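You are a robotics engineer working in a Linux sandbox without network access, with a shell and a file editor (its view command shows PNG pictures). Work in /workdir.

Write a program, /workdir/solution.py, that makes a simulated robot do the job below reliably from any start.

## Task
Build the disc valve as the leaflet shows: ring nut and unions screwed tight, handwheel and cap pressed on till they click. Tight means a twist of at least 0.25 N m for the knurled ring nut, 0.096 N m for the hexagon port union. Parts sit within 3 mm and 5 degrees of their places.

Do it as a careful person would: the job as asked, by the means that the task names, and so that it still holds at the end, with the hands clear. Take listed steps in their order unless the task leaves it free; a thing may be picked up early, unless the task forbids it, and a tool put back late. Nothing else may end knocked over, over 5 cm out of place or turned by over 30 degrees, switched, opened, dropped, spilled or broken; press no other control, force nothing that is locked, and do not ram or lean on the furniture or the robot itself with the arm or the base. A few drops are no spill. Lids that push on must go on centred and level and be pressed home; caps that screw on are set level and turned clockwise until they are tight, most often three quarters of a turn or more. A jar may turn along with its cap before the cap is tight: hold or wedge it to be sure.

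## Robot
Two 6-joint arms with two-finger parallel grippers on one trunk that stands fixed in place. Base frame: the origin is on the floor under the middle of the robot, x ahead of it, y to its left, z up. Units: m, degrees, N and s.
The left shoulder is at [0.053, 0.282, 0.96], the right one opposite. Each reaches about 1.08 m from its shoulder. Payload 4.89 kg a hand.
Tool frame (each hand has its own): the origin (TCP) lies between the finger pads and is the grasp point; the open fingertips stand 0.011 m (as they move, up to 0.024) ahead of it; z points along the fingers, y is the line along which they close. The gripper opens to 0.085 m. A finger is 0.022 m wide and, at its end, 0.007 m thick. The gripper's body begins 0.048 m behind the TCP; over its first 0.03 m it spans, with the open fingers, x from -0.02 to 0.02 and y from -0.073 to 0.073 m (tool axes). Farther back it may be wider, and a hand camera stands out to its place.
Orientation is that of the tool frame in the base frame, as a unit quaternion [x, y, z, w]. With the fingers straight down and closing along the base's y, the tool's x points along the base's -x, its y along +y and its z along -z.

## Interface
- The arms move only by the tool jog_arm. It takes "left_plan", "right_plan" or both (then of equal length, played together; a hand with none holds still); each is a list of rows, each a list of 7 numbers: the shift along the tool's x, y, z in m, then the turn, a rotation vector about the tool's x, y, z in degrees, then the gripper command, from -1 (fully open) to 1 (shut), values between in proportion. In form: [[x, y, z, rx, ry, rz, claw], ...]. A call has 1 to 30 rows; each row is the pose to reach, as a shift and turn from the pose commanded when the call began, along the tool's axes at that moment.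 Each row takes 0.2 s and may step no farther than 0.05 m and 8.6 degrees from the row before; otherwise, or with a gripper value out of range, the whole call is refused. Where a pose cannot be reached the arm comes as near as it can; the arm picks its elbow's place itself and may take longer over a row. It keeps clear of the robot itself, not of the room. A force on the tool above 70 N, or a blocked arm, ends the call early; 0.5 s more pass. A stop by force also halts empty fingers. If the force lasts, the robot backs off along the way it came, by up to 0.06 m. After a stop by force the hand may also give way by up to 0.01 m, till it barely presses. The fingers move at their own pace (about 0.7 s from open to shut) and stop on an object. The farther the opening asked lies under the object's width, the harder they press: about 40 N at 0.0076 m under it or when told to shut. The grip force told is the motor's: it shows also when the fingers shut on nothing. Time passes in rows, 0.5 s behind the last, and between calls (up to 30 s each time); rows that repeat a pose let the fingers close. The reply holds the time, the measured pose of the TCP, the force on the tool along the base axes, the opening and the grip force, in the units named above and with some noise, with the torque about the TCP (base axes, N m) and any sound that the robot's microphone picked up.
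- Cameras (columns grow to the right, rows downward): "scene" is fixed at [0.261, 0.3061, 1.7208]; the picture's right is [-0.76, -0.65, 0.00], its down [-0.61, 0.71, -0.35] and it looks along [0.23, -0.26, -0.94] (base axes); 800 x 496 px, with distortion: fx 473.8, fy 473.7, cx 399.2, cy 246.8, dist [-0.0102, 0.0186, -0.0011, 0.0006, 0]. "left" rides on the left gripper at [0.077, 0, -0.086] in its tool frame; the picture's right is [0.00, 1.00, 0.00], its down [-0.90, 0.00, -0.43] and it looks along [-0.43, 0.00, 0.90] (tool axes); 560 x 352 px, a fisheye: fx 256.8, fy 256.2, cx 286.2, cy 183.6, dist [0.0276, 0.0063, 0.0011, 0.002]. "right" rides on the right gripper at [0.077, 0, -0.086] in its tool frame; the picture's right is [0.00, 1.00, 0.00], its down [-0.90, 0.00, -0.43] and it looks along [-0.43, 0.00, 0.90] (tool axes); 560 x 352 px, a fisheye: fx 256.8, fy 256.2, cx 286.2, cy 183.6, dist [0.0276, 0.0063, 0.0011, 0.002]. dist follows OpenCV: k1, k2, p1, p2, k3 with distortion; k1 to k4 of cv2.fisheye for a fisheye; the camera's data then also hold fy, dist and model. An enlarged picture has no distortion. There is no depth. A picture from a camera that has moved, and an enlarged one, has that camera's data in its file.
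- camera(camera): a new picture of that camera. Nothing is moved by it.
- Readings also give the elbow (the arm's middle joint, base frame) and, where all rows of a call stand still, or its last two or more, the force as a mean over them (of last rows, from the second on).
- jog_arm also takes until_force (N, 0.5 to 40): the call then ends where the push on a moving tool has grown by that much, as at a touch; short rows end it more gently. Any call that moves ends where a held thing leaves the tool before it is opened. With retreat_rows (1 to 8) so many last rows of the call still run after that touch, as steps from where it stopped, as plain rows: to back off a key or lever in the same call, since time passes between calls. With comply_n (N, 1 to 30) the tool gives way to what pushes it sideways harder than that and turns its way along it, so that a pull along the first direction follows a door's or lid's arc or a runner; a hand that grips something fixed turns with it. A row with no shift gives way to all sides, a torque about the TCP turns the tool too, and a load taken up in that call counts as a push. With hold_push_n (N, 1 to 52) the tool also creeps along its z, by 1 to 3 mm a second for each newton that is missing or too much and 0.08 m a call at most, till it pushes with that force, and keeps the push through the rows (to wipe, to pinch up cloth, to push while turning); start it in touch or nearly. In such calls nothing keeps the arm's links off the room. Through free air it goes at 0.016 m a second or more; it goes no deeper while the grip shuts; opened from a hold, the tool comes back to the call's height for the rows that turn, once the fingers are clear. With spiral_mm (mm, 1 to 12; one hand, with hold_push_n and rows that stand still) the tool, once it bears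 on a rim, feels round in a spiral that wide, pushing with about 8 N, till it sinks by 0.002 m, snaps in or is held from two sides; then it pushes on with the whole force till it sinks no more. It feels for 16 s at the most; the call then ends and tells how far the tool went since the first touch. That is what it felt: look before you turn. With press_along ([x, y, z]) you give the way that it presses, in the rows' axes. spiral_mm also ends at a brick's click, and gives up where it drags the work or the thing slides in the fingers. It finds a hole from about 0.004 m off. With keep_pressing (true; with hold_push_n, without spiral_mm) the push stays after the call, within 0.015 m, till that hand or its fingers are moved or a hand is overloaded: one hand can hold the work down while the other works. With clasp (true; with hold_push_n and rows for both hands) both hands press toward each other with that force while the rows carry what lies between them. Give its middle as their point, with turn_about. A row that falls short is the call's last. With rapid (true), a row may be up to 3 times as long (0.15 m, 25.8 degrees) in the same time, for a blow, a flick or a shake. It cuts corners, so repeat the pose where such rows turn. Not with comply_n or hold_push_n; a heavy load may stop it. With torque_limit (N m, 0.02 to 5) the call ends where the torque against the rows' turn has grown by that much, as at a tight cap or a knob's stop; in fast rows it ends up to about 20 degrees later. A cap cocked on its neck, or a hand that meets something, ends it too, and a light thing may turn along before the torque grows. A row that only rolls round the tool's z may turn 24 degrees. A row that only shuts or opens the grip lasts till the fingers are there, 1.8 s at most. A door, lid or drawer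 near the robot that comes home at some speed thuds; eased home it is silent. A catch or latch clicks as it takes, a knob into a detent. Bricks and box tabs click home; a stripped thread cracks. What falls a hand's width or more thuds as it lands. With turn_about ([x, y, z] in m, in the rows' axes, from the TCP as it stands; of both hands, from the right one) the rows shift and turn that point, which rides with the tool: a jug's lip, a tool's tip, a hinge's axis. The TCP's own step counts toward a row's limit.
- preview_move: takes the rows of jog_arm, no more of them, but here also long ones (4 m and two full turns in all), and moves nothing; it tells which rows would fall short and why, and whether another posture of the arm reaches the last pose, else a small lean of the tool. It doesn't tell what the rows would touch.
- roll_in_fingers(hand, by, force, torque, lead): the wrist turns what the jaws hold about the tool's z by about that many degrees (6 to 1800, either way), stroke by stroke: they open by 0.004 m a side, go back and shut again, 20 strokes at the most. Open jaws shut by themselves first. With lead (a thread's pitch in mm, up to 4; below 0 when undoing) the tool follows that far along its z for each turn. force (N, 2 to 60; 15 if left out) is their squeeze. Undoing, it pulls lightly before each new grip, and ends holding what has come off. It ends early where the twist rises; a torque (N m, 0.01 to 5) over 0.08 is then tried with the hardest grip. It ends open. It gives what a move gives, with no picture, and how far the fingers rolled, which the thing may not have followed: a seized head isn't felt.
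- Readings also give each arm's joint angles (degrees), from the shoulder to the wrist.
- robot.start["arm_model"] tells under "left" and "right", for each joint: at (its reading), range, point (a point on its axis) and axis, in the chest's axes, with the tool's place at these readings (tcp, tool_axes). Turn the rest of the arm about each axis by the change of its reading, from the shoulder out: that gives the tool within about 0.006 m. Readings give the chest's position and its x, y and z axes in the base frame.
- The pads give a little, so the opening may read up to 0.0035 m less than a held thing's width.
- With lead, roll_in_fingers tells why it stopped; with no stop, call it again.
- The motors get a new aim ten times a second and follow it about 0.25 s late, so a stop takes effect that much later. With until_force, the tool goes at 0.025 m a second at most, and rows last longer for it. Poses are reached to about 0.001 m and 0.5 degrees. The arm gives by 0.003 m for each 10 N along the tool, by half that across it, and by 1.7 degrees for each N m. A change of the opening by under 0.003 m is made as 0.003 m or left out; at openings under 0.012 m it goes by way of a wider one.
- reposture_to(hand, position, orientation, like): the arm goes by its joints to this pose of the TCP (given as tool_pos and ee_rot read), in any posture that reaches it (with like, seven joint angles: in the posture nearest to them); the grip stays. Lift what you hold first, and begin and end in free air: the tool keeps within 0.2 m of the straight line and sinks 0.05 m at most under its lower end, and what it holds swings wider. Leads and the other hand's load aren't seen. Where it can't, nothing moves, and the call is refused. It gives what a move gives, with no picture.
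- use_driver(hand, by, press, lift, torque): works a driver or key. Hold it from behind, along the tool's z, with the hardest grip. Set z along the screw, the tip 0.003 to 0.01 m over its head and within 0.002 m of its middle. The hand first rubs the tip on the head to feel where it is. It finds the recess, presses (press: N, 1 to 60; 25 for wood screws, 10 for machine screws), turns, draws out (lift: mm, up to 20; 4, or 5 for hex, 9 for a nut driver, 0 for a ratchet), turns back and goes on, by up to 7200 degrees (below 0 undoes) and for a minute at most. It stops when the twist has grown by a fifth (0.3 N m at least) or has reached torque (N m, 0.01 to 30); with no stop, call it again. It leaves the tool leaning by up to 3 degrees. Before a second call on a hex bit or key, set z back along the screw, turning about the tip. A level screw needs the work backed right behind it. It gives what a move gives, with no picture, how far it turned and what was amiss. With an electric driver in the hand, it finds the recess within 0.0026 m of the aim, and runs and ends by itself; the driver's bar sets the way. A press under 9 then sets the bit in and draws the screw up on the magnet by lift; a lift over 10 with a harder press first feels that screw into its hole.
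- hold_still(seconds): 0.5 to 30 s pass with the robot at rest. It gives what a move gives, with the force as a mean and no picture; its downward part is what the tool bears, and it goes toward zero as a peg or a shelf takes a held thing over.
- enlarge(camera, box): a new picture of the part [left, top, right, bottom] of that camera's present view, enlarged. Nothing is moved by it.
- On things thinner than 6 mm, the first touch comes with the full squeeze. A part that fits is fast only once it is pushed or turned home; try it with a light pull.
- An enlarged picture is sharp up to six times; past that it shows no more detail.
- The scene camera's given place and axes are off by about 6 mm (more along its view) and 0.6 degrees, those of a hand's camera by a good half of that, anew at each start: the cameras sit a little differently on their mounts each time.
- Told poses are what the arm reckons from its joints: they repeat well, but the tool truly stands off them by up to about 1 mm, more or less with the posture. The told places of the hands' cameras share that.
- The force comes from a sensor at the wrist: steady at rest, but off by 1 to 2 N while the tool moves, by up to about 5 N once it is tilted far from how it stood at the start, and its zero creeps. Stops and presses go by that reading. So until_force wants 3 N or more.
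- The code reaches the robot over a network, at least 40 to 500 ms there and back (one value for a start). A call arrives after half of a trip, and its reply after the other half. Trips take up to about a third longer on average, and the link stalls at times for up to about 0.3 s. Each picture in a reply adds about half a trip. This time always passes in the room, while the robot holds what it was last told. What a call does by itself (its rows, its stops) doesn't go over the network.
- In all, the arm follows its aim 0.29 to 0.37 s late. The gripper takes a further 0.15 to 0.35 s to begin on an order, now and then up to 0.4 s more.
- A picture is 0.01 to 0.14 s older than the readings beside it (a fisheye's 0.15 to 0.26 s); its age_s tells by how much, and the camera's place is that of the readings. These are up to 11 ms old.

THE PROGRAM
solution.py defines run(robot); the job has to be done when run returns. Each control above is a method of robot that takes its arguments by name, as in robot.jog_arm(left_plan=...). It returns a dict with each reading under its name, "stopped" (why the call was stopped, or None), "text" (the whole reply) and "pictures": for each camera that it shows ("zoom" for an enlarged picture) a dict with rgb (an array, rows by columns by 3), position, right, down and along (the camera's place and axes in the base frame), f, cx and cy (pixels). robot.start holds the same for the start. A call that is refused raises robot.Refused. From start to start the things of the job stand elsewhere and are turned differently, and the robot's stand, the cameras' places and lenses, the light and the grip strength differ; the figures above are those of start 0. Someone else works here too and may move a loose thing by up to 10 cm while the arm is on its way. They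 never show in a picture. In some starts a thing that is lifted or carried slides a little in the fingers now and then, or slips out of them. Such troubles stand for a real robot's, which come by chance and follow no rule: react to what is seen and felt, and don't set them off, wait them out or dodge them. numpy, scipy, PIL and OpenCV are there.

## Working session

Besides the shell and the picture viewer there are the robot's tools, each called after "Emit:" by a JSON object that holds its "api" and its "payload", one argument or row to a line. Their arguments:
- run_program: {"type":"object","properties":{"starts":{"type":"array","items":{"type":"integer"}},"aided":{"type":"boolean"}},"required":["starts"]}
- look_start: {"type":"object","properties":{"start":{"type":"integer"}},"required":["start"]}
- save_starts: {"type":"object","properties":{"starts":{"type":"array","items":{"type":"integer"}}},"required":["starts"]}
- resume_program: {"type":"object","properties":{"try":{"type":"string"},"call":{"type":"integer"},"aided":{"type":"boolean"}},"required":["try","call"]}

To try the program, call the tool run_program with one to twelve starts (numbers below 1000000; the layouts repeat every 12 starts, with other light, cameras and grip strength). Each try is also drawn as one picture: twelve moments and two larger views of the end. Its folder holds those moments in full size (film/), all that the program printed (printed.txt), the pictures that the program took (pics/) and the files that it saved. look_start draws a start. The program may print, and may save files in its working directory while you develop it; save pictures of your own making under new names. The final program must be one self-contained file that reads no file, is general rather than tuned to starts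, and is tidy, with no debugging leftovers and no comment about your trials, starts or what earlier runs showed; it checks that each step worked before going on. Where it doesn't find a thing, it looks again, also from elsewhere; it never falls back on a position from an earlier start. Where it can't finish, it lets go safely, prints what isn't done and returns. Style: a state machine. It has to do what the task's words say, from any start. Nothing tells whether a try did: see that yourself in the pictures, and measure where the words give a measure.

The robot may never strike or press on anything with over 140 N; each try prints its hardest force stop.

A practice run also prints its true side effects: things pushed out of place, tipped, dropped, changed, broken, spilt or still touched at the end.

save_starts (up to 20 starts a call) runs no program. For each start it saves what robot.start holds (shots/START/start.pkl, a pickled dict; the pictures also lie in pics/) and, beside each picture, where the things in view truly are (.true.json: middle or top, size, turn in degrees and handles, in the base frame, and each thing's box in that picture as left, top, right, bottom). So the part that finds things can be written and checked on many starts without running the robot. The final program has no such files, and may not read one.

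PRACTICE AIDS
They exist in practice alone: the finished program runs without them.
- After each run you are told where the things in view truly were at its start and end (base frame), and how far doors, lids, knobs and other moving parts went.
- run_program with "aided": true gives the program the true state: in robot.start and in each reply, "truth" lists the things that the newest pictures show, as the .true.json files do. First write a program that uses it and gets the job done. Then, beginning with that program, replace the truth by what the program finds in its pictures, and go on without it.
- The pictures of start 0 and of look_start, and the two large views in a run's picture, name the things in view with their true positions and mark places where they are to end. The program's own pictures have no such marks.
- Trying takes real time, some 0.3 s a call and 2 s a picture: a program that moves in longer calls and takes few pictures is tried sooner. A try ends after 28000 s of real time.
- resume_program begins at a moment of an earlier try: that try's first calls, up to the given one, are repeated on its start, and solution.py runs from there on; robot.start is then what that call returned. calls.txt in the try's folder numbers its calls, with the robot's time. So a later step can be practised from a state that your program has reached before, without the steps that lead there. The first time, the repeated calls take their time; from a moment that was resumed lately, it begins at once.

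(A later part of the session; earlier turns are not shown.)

```bash
cd /workdir; ls runs | tail -20; for s in 2 8; do echo "--- $s"; grep -n -A28 "== tighten" runs/023_start$s/log.txt | grep -E "tighten|twist_to|part|body|feel" | cut -c1-170; done
```

```text
021_start0
021_start1
021_start10
021_start11
021_start2
021_start3
021_start4
021_start5
021_start6
021_start7
021_start8
021_start9
022_start0
022_start1
023_start1
023_start2
023_start4
023_start7
023_start8
023_start9
--- 2
104: 370.4 == tighten ring nut call 169 real 653 rss 350
105- 378.3     feel False [ 0.2  0.4 -0.1] F [-0.5  0.   1.6]
106- 382.3     twist_to True yaw 55.5>53.7 z 56.5 F [2.  0.8 1.5] T -0.083 w 53.6
107- 384.0     twist_to True yaw 53.7>52.0 z 56.5 F [1.5 1.3 1.6] T -0.062 w 53.6
108- 385.7     twist_to True yaw 52.0>49.9 z 56.5 F [1.9 0.6 1.7] T 0.007 w 53.6
109- 387.5     twist_to True yaw 49.9>48.1 z 56.5 F [0.9 0.  1.1] T 0.037 w 53.6
110- 389.2     twist_to True yaw 48.1>46.1 z 56.7 F [0.2 2.4 1.3] T 0.098 w 53.6
111- 390.9     twist_to True yaw 46.1>44.4 z 56.6 F [-0.3  3.5  0.9] T 0.198 w 53.6
112- 392.6     twist_to True yaw 44.4>42.6 z 56.7 F [-2.7  2.3  1.1] T 0.388 w 54.0
113- 394.2     twist_to True yaw 42.6>40.9 z 56.6 F [-3.5  2.9  0.9] T 0.407 w 54.0
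114- 395.9     twist_to True yaw 40.9>38.8 z 56.3 F [-3.7  2.5  1.4] T 0.518 w 54.0
117- 415.8     body True 0.85 f046 [-0.4  0.9  0.3] 39.5  true d[-0.  -0.1 -0.2] tilt 0
118- 415.8     part True 0.84 f047 [ 0.   0.1 33.2] tilt 0.2 spin -1  true d[-0.1 -0.1  0.1] tilt 0
124- 435.4     feel False [-0.5  0.4  0.2] F [-0.4 -0.6 -2.2]
128- 446.9     feel True [0.1 0.2 1.9] F [0.6 1.1 4.4]
162: 593.2 == tighten port union call 272 real 1161 rss 350
163- 601.1     feel False [-0.4  0.  -0.2] F [-0.1  1.1  1.7]
164- 604.4     twist_to True yaw 50.6>48.9 z 50.1 F [0.2 0.1 1.3] T 0.077 w 16.8
165- 606.1     twist_to True yaw 48.9>47.0 z 50.1 F [0.7 0.8 1.4] T 0.087 w 16.8
166- 607.8     twist_to True yaw 47.0>45.0 z 50.1 F [0.4 0.7 1.6] T 0.107 w 16.8
167- 609.5     twist_to True yaw 45.0>43.1 z 50.1 F [0.2 0.5 1.4] T 0.087 w 16.8
168- 611.2     twist_to True yaw 43.1>41.0 z 50.1 F [0.5 0.8 1.7] T 0.107 w 16.8
169- 612.9     twist_to True yaw 41.0>39.0 z 50.1 F [0.5 0.3 1.8] T 0.087 w 16.8
170- 614.5     twist_to True yaw 39.0>36.9 z 50.1 F [0.2 0.2 1.8] T 0.107 w 16.8
171- 616.2     twist_to True yaw 36.9>35.1 z 50.1 F [0.7 0.5 1.2] T 0.107 w 16.8
172- 617.9     twist_to True yaw 35.1>32.9 z 50.1 F [0.1 0.7 1.4] T 0.087 w 16.8
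173- 619.6     twist_to True yaw 32.9>31.1 z 50.1 F [-0.   0.8  1.9] T 0.128 w 17.2
174- 621.3     twist_to True yaw 31.1>29.1 z 50.1 F [-0.5  1.6  1. ] T 0.128 w 17.2
175- 623.0     twist_to True yaw 29.1>27.1 z 50.1 F [-0.8  2.3  1.8] T 0.087 w 17.2
176- 624.7     twist_to True yaw 27.1>25.0 z 50.1 F [0.3 0.9 2. ] T 0.057 w 17.2
177- 626.3     twist_to True yaw 25.0>23.0 z 50.1 F [-0.4  0.3  1.6] T 0.097 w 17.2
178- 628.0     twist_to True yaw 23.0>21.2 z 50.1 F [-1.1  1.4  1.5] T 0.128 w 17.2
179- 629.7     twist_to True yaw 21.2>19.3 z 50.1 F [0.1 1.5 1.1] T 0.158 w 17.2
180- 631.4     twist_to True yaw 19.3>17.0 z 50.1 F [-0.4  0.9  1.5] T 0.238 w 17.2
182- 638.9     body False 0.21 f065 [ 3.3 -4.1 -0. ] 27.1  true d[-6.  10.  -0.2] tilt 0
183- 638.9     stock eaflet 55, e body 70, e case 61,  board 61,  board 60, dwheel 56,  gauge LOST,  gauge LOST, cap 70,  union 28
186- 642.7     body True 0.86 f067 [0.  0.3 0.1] 26.8  true d[-0.1  0.3 -0.2] tilt 0
187- 642.7     part True 0.82 f068 [-53.9  -0.   17.3] tilt 0.1 spin 52  true d[-0.2 -0.1 -0.4] tilt 0
241: 845.8 == tighten port union call 395 real 1848 rss 350
242- 853.6     feel False [-0.4 -0.2  0.1] F [1.1 0.7 2. ]
243- 856.7     twist_to True yaw 45.5>44.0 z 50.9 F [-0.1  0.8  4.3] T 0.110 w 16.8
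244- 858.4     twist_to True yaw 44.0>42.1 z 50.8 F [-0.2  0.2  4.1] T 0.140 w 16.8
245- 860.1     twist_to True yaw 42.1>40.0 z 50.8 F [0.5 0.2 4. ] T 0.120 w 16.8
246- 861.8     twist_to True yaw 40.0>38.0 z 50.8 F [0.6 0.4 3.7] T 0.140 w 16.8
248- 869.1     body True 0.75 f089 [-0.1 -0.2 -0.1] 26.6  true d[ 0.4 -0.6 -0.2] tilt 0
249- 869.1     part True 0.82 f090 [53.9  0.  17.1] tilt 0.1 spin 12  true d[-0.4 -0.4 -0.6] tilt 0
255- 889.6     feel False [ 0.8  0.1 -0.4] F [1.2 1.6 2.1]
258- 897.0     body True 0.69 f094 [-0.1  0.6 -0. ] 26.6  true d[ 0.4  0.  -0.2] tilt 0
259- 902.4     feel False [-0.3  0.1  1.8] F [-0.1  1.   4.8]
261- 908.1     body True 0.71 f095 [0.1 0.2 0. ] 26.7  true d[ 0.4  0.2 -0.2] tilt 0
262- 908.1     part True 0.87 f096 [-0.1  0.3 73.2] tilt 0.2 spin -13  true d[ 0.2  0.4 -0.5] tilt 0
265- 917.5     feel True [-0.   0.4  3.6] F [0.5 0.2 3.4]
--- 8
128: 446.2 == tighten ring nut call 195 real 743 rss 346
129- 454.8     feel False [0.4 0.2 0.1] F [-1.6 -0.6  0.4]
130- 458.9     twist_to True yaw 41.6>39.6 z 55.9 F [ 0.9 -1.3  1.6] T -0.040 w 53.6
131- 460.7     twist_to True yaw 39.6>37.4 z 55.9 F [ 0.5 -1.4  1.6] T 0.020 w 53.6
132- 462.5     twist_to True yaw 37.4>35.6 z 55.9 F [ 0.5 -1.1  1.4] T 0.070 w 53.6
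133- 464.4     twist_to True yaw 35.6>33.7 z 55.9 F [0.6 1.6 1.3] T 0.040 w 53.6
134- 466.2     twist_to True yaw 33.7>31.8 z 56.1 F [0.7 1.1 0.8] T 0.330 w 53.6
135- 468.0     twist_to True yaw 31.8>30.0 z 56.1 F [0.9 1.1 1. ] T 0.360 w 53.6
136- 469.8     twist_to True yaw 30.0>28.2 z 56.1 F [0.6 2.1 1. ] T 0.540 w 53.6
139- 491.1     body True 0.78 f050 [-0.   0.6  0.1] -4.2  true d[-0.6  0.4 -0.2] tilt 0
140- 491.1     part True 0.86 f051 [-0.  -0.1 33.2] tilt 0.1 spin -2  true d[-0.6  0.3  0.1] tilt 0
146- 514.3     feel False [-0.5  0.5 -0.2] F [-2.5 -1.2  1.8]
153- 533.9     stock eaflet 59, e body 76, e case 89,  board 78,  board 58, dwheel 61,  gauge 42,  gauge 37, cap 61,  union 44,  union 44
208: 764.8 == tighten port union call 334 real 1543 rss 361
209- 773.3     feel False [-0.5 -0.5  0. ] F [-0.6 -0.8  1. ]
210- 776.8     twist_to True yaw 30.9>29.0 z 50.3 F [-0.8 -0.8  0.6] T 0.110 w 16.8
211- 778.7     twist_to True yaw 29.0>27.0 z 50.2 F [-0.6 -1.   0.6] T 0.130 w 16.8
212- 780.5     twist_to True yaw 27.0>25.0 z 50.2 F [-0.6 -0.9  0.7] T 0.150 w 16.8
213- 782.3     twist_to True yaw 25.0>23.0 z 50.2 F [-0.5 -0.8  0.6] T 0.150 w 16.8
215- 789.6     body True 0.75 f075 [-0.  -0.3 -0.1] -6.6  true d[-0.7 -0.1 -0.2] tilt 0
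216- 789.6     part True 0.73 f076 [-54.    0.1  17.3] tilt 0.1 spin 30  true d[-0.4  0.2 -0.4] tilt 0
222- 813.6     feel False [-0.1  0.3  0.1] F [ 0.8 -2.4  1.7]
226- 826.0     feel True [ 0.8 -0.   2.8] F [-2.9 -2.5  2.7]
232- 843.8     feel False [-0.5 -0.  -0.2] F [-1.2 -1.   0.2]
274:1029.3 == tighten port union call 449 real 2206 rss 364
275-1037.9     feel False [0.5 0.1 0.1] F [-0.7 -0.6  0.1]
276-1041.4     twist_to True yaw 37.1>35.2 z 50.4 F [-0.8 -0.9  0.6] T 0.120 w 16.8
277-1043.2     twist_to True yaw 35.2>33.0 z 50.4 F [-0.6 -0.8  0.5] T 0.120 w 16.8
278-1045.0     twist_to True yaw 33.0>31.2 z 50.4 F [-0.7 -1.1  0.3] T 0.150 w 16.8
279-1046.9     twist_to True yaw 31.2>29.1 z 50.4 F [-0.8 -1.3  0.4] T 0.150 w 16.8
281-1054.0     body True 0.77 f097 [-0.  -0.1  0.1] -7.0  true d[-0.1 -0.1 -0.2] tilt 0
282-1054.0     part True 0.77 f098 [54.   0.1 17.5] tilt 0.2 spin -24  true d[-0.5  0.4 -0.2] tilt 0
288-1071.3     feel False [-0.2 -0.4 -0.1] F [-0.7 -1.6  0.4]
291-1078.1     body True 0.71 f102 [-0.1 -0.1  0. ] -6.9  true d[-0.2 -0.1 -0.2] tilt 0
292-1086.0     feel False [0.4 0.2 1.8] F [-1.6 -0.4  4.2]
294-1092.1     body True 0.72 f103 [-0.2 -0.  -0. ] -6.9  true d[-0.5 -0.1 -0.2] tilt 0
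295-1092.1     part True 0.85 f104 [ 0.3  0.2 72.9] tilt 0.1 spin 12  true d[-0.2 -0.  -0.8] tilt 0
298-1102.5     feel True [0.2 0.  4.3] F [-0.3 -1.4  0.8]
```

```bash
cd /workdir; sed -n 90,106p runs/023_start2/log.txt | cut -c1-170; sed -n 230,300p runs/023_start2/log.txt | cut -c1-170
```

```text
 312.5     screw True yaw -178.1>-118.2 z 57.3 F [0.2 1.3 1.6] T 0.000 w 54.0
 319.4     body True 0.76 f042 [0.2 0.2 0.1] 41.6  true d[ 0.6 -0.9 -0.2] tilt 0
 319.4     part True 0.79 f043 [-0.  -0.1 33.8] tilt 0.3 spin 2  true d[ 0.6 -1.  -0.3] tilt 0
 324.0     feel False [-0.2  0.4 -0. ] F [-0.5  1.1  1.1]
 335.9    ! jog_arm stopped in row 30 (right hand): the torque grew by the amount asked; the commanded pose is now the measured on
 335.9     screw False yaw -177.9>-11.9 z 55.4 F [ 0.  -0.2  2.3] T -0.160 w 54.0
 341.8     body True 0.75 f044 [-0.2 -0.1  0.1] 40.5  true d[-0.6 -0.  -0.2] tilt 0
 341.8     part True 0.78 f045 [-0.  -0.1 33.1] tilt 0.3 spin 1  true d[-0.6 -0.1 -0. ] tilt 0
 341.8 == line_up ring nut call 160 real 603 rss 350
 363.6    ! jog_arm stopped in row 5 (left hand): the force on the tool changed by as much as was asked; the commanded pose now li
 363.6     feel True [0.5 0.4 3.5] F [-0.8  2.4  0.2]
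 365.9     bear_down True yaw -139.5>-139.6 z 48.0 F [-2.6  3.   9.9] T -0.060 w 0.0
 368.1     bear_down True yaw -139.6>-139.4 z 48.0 F [-3.4  4.2 19.2] T -0.080 w 0.0
 370.4     bear_down True yaw -139.4>-139.4 z 48.0 F [-2.1  1.4 19.5] T -0.060 w 0.0
 370.4 == tighten ring nut call 169 real 653 rss 350
 378.3     feel False [ 0.2  0.4 -0.1] F [-0.5  0.   1.6]
 382.3     twist_to True yaw 55.5>53.7 z 56.5 F [2.  0.8 1.5] T -0.083 w 53.6
 796.0     part True 0.73 f084 [53.8  0.  19.1] tilt 0.2 spin 8  true d[ 0.4 -0.7 -0.6] tilt 0
 800.9     feel False [-0.1  0.1  0.2] F [0.4 0.9 2. ]
 807.7     screw True yaw -180.0>-119.7 z 61.4 F [-0.9  0.6  4.2] T -0.013 w 12.4
 814.5     body True 0.67 f085 [0.1 0.2 0.1] 26.4  true d[ 0.3 -0.5 -0.2] tilt 0
 814.5     part True 0.71 f086 [53.9 -0.  18.1] tilt 0.2 spin 69  true d[-0.4 -0.6 -0.6] tilt 0
 819.5     feel False [ 0.4 -0.1 -0.3] F [0.  1.2 1.7]
 829.6    ! jog_arm stopped in row 5 (right hand): the torque grew by the amount asked; the commanded pose is now the measured one
 829.6     screw False yaw -179.7>-50.6 z 60.4 F [0.6 1.1 1.3] T -0.133 w 12.4
 836.2     body True 0.63 f087 [0.2 0.1 0.1] 26.6  true d[ 0.6 -0.3 -0.2] tilt 0
 836.2     part True 0.74 f088 [53.9 -0.2 17.4] tilt 0.0 spin 19  true d[-0.2 -0.4 -0.3] tilt 0
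 836.2 == line_up port union call 393 real 1834 rss 350
 845.8 == tighten port union call 395 real 1848 rss 350
 853.6     feel False [-0.4 -0.2  0.1] F [1.1 0.7 2. ]
 856.7     twist_to True yaw 45.5>44.0 z 50.9 F [-0.1  0.8  4.3] T 0.110 w 16.8
 858.4     twist_to True yaw 44.0>42.1 z 50.8 F [-0.2  0.2  4.1] T 0.140 w 16.8
 860.1     twist_to True yaw 42.1>40.0 z 50.8 F [0.5 0.2 4. ] T 0.120 w 16.8
 861.8     twist_to True yaw 40.0>38.0 z 50.8 F [0.6 0.4 3.7] T 0.140 w 16.8
 864.7 == check port union call 407 real 1900 rss 350
 869.1     body True 0.75 f089 [-0.1 -0.2 -0.1] 26.6  true d[ 0.4 -0.6 -0.2] tilt 0
 869.1     part True 0.82 f090 [53.9  0.  17.1] tilt 0.1 spin 12  true d[-0.4 -0.4 -0.6] tilt 0
 869.1 == inspect handwheel call 410 real 1912 rss 350
 876.8     close 0.77 f091 moved [-1.1  1.6 -4.3] tilt 26 foot -0.4  true d[ 0.2  0.1 -0.6] tilt 26
 876.8     plan w42+14 lean 26 fit
 876.8 == pick handwheel call 414 real 1929 rss 350
 885.5     pick 0.78 [-0.2 -0.1 -0. ] f092
 889.6     feel False [ 0.8  0.1 -0.4] F [1.2 1.6 2.1]
 892.3 == place handwheel call 419 real 1956 rss 350
 897.0     held True 0.76 f093 [-0.2 -0.6  0.2] 0.4 deg w 42.0  true d[ 0.1  0.2 -0.8] tilt 0
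 897.0     body True 0.69 f094 [-0.1  0.6 -0. ] 26.6  true d[ 0.4  0.  -0.2] tilt 0
 902.4     feel False [-0.3  0.1  1.8] F [-0.1  1.   4.8]
 905.6 == check handwheel call 426 real 1997 rss 350
 908.1     body True 0.71 f095 [0.1 0.2 0. ] 26.7  true d[ 0.4  0.2 -0.2] tilt 0
 908.1     part True 0.87 f096 [-0.1  0.3 73.2] tilt 0.2 spin -13  true d[ 0.2  0.4 -0.5] tilt 0
 908.1 == press handwheel call 429 real 2009 rss 350
 917.5    ! jog_arm stopped in row 4 (right hand): the force on the tool changed by as much as was asked; the commanded pose now l
 917.5     feel True [-0.   0.4  3.6] F [0.5 0.2 3.4]
 919.8     bear_down True yaw -243.3>-243.3 z 115.9 F [-2.  -0.5 14.8] T -0.010 w 8.4
 922.8    ! jog_arm  heard: snap
 922.8     bear_down True yaw -243.3>-243.3 z 115.1 F [-4.3 -3.3 32.9] T -0.010 w 7.6
 925.1     bear_down True yaw -243.3>-243.3 z 115.1 F [-3.8 -3.1 32.8] T 0.000 w 7.2
 926.4     short glide <genexpr> [13.4  0.1]
 927.7 == check handwheel call 438 real 2071 rss 350
 929.2     body True 0.72 f097 [-0.1 -0.3  0. ] 26.6  true d[ 0.4 -0.2 -0.2] tilt 0
 929.2     part True 0.86 f098 [-0.2  0.2 71.7] tilt 0.2 spin -13  true d[ 0.1 -0.1 -1. ] tilt 0
 929.2 == inspect cap call 441 real 2080 rss 350
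 938.5     close 0.75 f099 moved [1.  0.5 0.4] tilt 0 foot -0.4  true d[-0.5 -0.7 -1. ] tilt 0
 938.5     plan w24+14 lean 0 fit
 938.5 == pick cap call 445 real 2095 rss 350
 942.6     pick 0.78 [-0.4  0.3  0.2] f100
 946.7     feel False [-0.8 -0.4  0.2] F [1.1 0.7 1.7]
 948.4 == place cap call 450 real 2110 rss 350
 952.5     held True 0.61 f101 [-0.4  1.1 -0. ] 0.3 deg w 24.0  true d[-0.1 -0.3 -1.3] tilt 0
 952.5     body True 0.71 f102 [ 0.1  0.  -0. ] 26.6  true d[ 0.5 -0.1 -0.2] tilt 0
 958.7     feel False [-0.5 -0.1  0.6] F [0.3 0.  4.3]
 961.4 == check cap call 457 real 2147 rss 350
 964.0     body True 0.72 f103 [ 0.1 -0.1  0. ] 26.6  true d[ 0.5 -0.3 -0.2] tilt 0
 964.0     part True 0.80 f104 [-0.1  0.  86.7] tilt 0.4 spin -0  true d[ 0.5 -0.3  0. ] tilt 0
 964.0 == press cap call 460 real 2156 rss 350
 972.9    ! jog_arm stopped in row 4 (right hand): the force on the tool changed by as much as was asked; the commanded pose now l
 972.9     feel True [0.3 0.5 4. ] F [0.1 1.2 2.1]
 975.2     bear_down True yaw -243.5>-243.5 z 125.7 F [0.1 0.8 8. ] T 0.000 w 4.8
 977.5    ! jog_arm  heard: snap
 977.5     bear_down True yaw -243.5>-243.5 z 124.8 F [-0.8  0.  15.7] T 0.000 w 4.8
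 979.8     bear_down True yaw -243.5>-243.5 z 124.8 F [-0.9 -0.2 17.1] T 0.010 w 4.8
 981.1     short glide <genexpr> [7.6 0.3]
 982.2 == check cap call 469 real 2214 rss 350
 983.7     body True 0.70 f105 [-0.2  0.1  0. ] 26.6  true d[ 0.4 -0.2 -0.2] tilt 0
 983.7     part True 0.79 f106 [-0.3  0.1 85.8] tilt 0.4 spin 1  true d[ 0.1 -0.3  0.1] tilt 0
 983.7 == finish  call 472 real 2225 rss 350
```

```bash
cd /workdir; ls runs/023_start2 | grep -v -E "^f[0-9]|^st_" ; tail -5 runs/023_start2/calls.txt; cat runs/023_start2/printed.txt | tail; ls runs/023_start2/pics | wc -l; du -sh runs; df -h /workdir | tail -1
```

```text
calls.txt
film
film.png
log.txt
pics
printed.txt
solution.py
st
469 982.2 s jog_arm
470 983.7 s jog_arm
471 984.0 s enlarge
472 985.0 s enlarge
473 987.0 s jog_arm
place: the seat does not go in
The valve is built.
clock 987.0 calls 473 real 2228 rss 350
258
1.4G	runs
/dev/vda        252G  3.0G   79G   4% /
```

```bash
cd /workdir; for s in 1 4 7 8 9; do echo "--- $s"; sed -n '/== place cap/,$p' runs/023_start$s/log.txt | cut -c1-150; done
```

```text
--- 1
1103.1 == place cap call 470 real 2362 rss 348
1107.9     held True 0.60 f103 [-0.2  0.2 -0.4] 0.3 deg w 24.0  true d[-0.7 -0.5 -0.3] tilt 0
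1107.9     body True 0.70 f104 [-0.   0.1 -0.1] 40.9  true d[-0.3  0.2 -0.1] tilt 0
1114.4     feel False [0.2 0.3 1.1] F [-0.9 -0.7  2.5]
1117.6 == check cap call 477 real 2396 rss 348
1120.2     body True 0.71 f105 [-0.1 -0.2 -0.2] 40.9  true d[-0.3 -0.1 -0.1] tilt 0
1120.2     part True 0.88 f106 [ 0.  -0.1 86.5] tilt 0.3 spin 1  true d[-0.3 -0.2 -0.1] tilt 0
1120.2 == press cap call 480 real 2404 rss 348
1130.3    ! jog_arm stopped in row 5 (left hand): the force on the tool changed by as much as was asked; the commanded pose now li heard: snap
1130.3     feel True [-0.5 -0.3  4. ] F [ 0.3 -0.4  0. ]
1132.9     bear_down True yaw -228.7>-228.8 z 125.8 F [-1.4  0.8  8.2] T 0.000 w 5.1
1135.5     bear_down True yaw -228.8>-228.8 z 125.7 F [-2.7  0.6 16.9] T 0.010 w 5.1
1137.9     bear_down True yaw -228.8>-228.8 z 125.7 F [-1.9 -0.2 17.1] T 0.000 w 5.1
1139.4     short glide <genexpr> [7.9 0.2]
1140.6 == check cap call 489 real 2454 rss 348
1142.5     body True 0.71 f107 [ 0.3  0.3 -0.2] 40.9  true d[-0.1  0.3 -0.1] tilt 0
1142.5     part True 0.86 f108 [-0.1 -0.1 86.9] tilt 0.4 spin 1  true d[-0.1  0.   0.4] tilt 0
1142.5 == finish  call 492 real 2465 rss 348
--- 4
 953.8 == place cap call 456 real 2069 rss 350
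 959.1     held True 0.52 f105 [-1.   0.7  1.3] 0.3 deg w 23.9  true d[-0.5 -0.1 -2.6] tilt 0
 959.1     body True 0.68 f106 [-0.2 -0.1 -0.1] 41.5  true d[-0.4 -1.  -1. ] tilt 0
 965.1     feel False [-0.5  0.3  0.6] F [-0.4  0.4  2. ]
 966.6    ! jog_arm  heard: snap
 967.9 == check cap call 463 real 2105 rss 350
 970.5     body True 0.73 f107 [ 0.1  0.3 -0. ] 41.5  true d[-0.3 -0.7 -1. ] tilt 0
 970.5     part True 0.82 f108 [-0.4 -0.  86.8] tilt 0.3 spin 1  true d[ 0.5 -1.  -0.6] tilt 0
 970.5 == press cap call 466 real 2115 rss 350
 979.2    ! jog_arm stopped in row 5 (right hand): the force on the tool changed by as much as was asked; the commanded pose now l
 979.2     feel True [0.4 0.5 4.4] F [-1.   0.2  1.8]
 981.5     bear_down True yaw -228.8>-228.8 z 125.7 F [-2.  -0.8  7.5] T -0.010 w 6.5
 983.9     bear_down True yaw -228.8>-228.8 z 125.6 F [-2.3 -1.1 16.2] T -0.010 w 6.5
 986.2     bear_down True yaw -228.8>-228.8 z 125.6 F [-2.4 -1.1 17. ] T -0.010 w 6.5
 987.5     short glide <genexpr> [8.4 0.3]
 988.6 == check cap call 475 real 2162 rss 350
 990.3     body True 0.73 f109 [ 0.1 -0.1  0. ] 41.5  true d[-0.2 -0.8 -1. ] tilt 0
 990.3     part True 0.82 f110 [-0.4 -0.  87. ] tilt 0.3 spin 1  true d[-0.5 -1.  -0.5] tilt 0
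 990.3 == finish  call 478 real 2169 rss 350
--- 7
 855.5 == place cap call 450 real 1862 rss 343
 860.3     held True 0.58 f100 [ 0.1 -0.1  0.6] 0.4 deg w 23.6  true d[ 0.2 -0.1 -0.7] tilt 1
 860.3     body True 0.83 f101 [0.1 0.2 0.3] 33.6  true d[-0.6 -0.3 -0.4] tilt 0
 865.1     feel False [ 0.  -0.2  0.6] F [ 0.7 -0.5  1.4]
 866.4    ! jog_arm  heard: snap
 867.6 == check cap call 457 real 1887 rss 343
 869.9     body True 0.82 f102 [-0.2  0.   0.3] 33.6  true d[-0.7 -0.3 -0.4] tilt 0
 869.9     part True 0.88 f103 [ 0.1 -0.  86.9] tilt 0.1 spin -1  true d[-0.6 -0.2  0. ] tilt 0
 869.9 == press cap call 460 real 1894 rss 343
 877.3    ! jog_arm stopped in row 4 (left hand): the force on the tool changed by as much as was asked; the commanded pose now li
 877.3     feel True [0.2 0.1 4. ] F [0.5 0.4 0.5]
 879.5     bear_down True yaw -56.6>-56.6 z 125.8 F [-0.5  1.5  8.2] T 0.000 w 6.8
 881.6     bear_down True yaw -56.6>-56.6 z 125.7 F [-1.1  2.6 16.1] T 0.010 w 6.8
 883.8     bear_down True yaw -56.6>-56.6 z 125.7 F [-0.7  1.8 16.7] T 0.010 w 6.8
 885.0     short glide <genexpr> [7.7 0.3]
 885.9 == check cap call 469 real 1937 rss 343
 887.5     body True 0.79 f104 [ 0.2 -0.1  0.3] 33.6  true d[-0.5 -0.4 -0.4] tilt 0
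 887.5     part True 0.86 f105 [ 0.1 -0.  87.2] tilt 0.1 spin 2  true d[-0.5 -0.3  0.4] tilt 0
 887.5 == finish  call 472 real 1945 rss 343
--- 8
1133.2 == place cap call 504 real 2484 rss 364
1138.2     held True 0.48 f109 [-0.5  0.5 -0.3] 0.4 deg w 23.5  true d[ 0.5  0.6 -0.9] tilt 0
1138.2     body True 0.68 f110 [ 0.3 -0.3 -0. ] -6.9  true d[-0.  -0.4 -0.2] tilt 0
1144.7     feel False [0.1 0.3 0.5] F [-0.4  0.3  3.2]
1146.3    ! jog_arm  heard: snap
1147.7 == check cap call 511 real 2523 rss 364
1150.3     body True 0.68 f111 [-0.2  0.2  0. ] -7.0  true d[-0.2 -0.1 -0.2] tilt 0
1150.3     part True 0.81 f112 [ 0.2  0.  86.7] tilt 0.3 spin -0  true d[-0.  -0.2  0.1] tilt 0
1150.3 == press cap call 514 real 2534 rss 364
1160.0    ! jog_arm stopped in row 5 (right hand): the force on the tool changed by as much as was asked; the commanded pose now l
1160.0     feel True [ 0.6 -0.2  4. ] F [-0.7 -1.4  0.7]
1162.4     bear_down True yaw 82.9>82.9 z 126.0 F [-2.1 -1.6  7.8] T 0.000 w 6.7
1164.8     bear_down True yaw 82.9>82.9 z 125.9 F [-1.6 -1.6 16.8] T 0.010 w 6.7
1167.2     bear_down True yaw 82.9>82.9 z 125.9 F [-1.6 -1.6 17.1] T 0.010 w 6.7
1168.8     short glide <genexpr> [6.6 0.3]
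1170.0 == check cap call 523 real 2585 rss 364
1171.9     body True 0.72 f113 [-0.   0.   0.1] -6.9  true d[-0.3 -0.1 -0.2] tilt 0
1171.9     part True 0.79 f114 [ 0.3 -0.  87. ] tilt 0.3 spin -1  true d[ 0.  -0.2  0.3] tilt 0
1171.9 == finish  call 526 real 2594 rss 364
--- 9
 921.1 == place cap call 495 real 2017 rss 359
 925.8     held True 0.55 f106 [ 0.4  0.  -0. ] 1.2 deg w 24.0  true d[ 0.2 -1.1  0.6] tilt 2
 925.8     body True 0.73 f107 [ 0.1 -0.1  0.4] 40.5  true d[ 0.2 -1.4  0.4] tilt 0
 930.4     feel False [ 0.1 -0.   1.1] F [-0.7  0.2  2.4]
 932.5 == check cap call 502 real 2048 rss 359
 934.7     body True 0.74 f108 [ 0.  -0.1  0.4] 40.5  true d[ 0.2 -1.5  0.4] tilt 0
 934.7     part True 0.83 f109 [-0.   0.  87.3] tilt 0.4 spin 0  true d[ 0.2 -1.4  1.2] tilt 0
 934.7 == press cap call 505 real 2056 rss 359
 942.3    ! jog_arm stopped in row 5 (left hand): the force on the tool changed by as much as was asked; the commanded pose now li
 942.3     feel True [ 0.3 -0.6  3.4] F [-0.5  0.1  1.6]
 944.3     bear_down True yaw -49.7>-49.7 z 126.2 F [-1.3  0.6  7.8] T 0.000 w 4.8
 946.4    ! jog_arm  heard: snap
 946.4     bear_down True yaw -49.7>-49.7 z 125.1 F [-2.3  1.2 16.3] T 0.000 w 4.5
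 948.4     bear_down True yaw -49.7>-49.7 z 125.1 F [-1.7  0.8 16.8] T 0.000 w 4.5
 949.5     short glide <genexpr> [7.6 0.1]
 950.3 == check cap call 514 real 2096 rss 359
 951.8     body True 0.72 f110 [-0.3  0.3  0.3] 40.5  true d[-0.1 -1.2  0.4] tilt 0
 951.8     part True 0.82 f111 [ 0.   0.  85.6] tilt 0.5 spin 1  true d[-0.1 -1.1  0.5] tilt 0
 951.8 == finish  call 517 real 2103 rss 359
```

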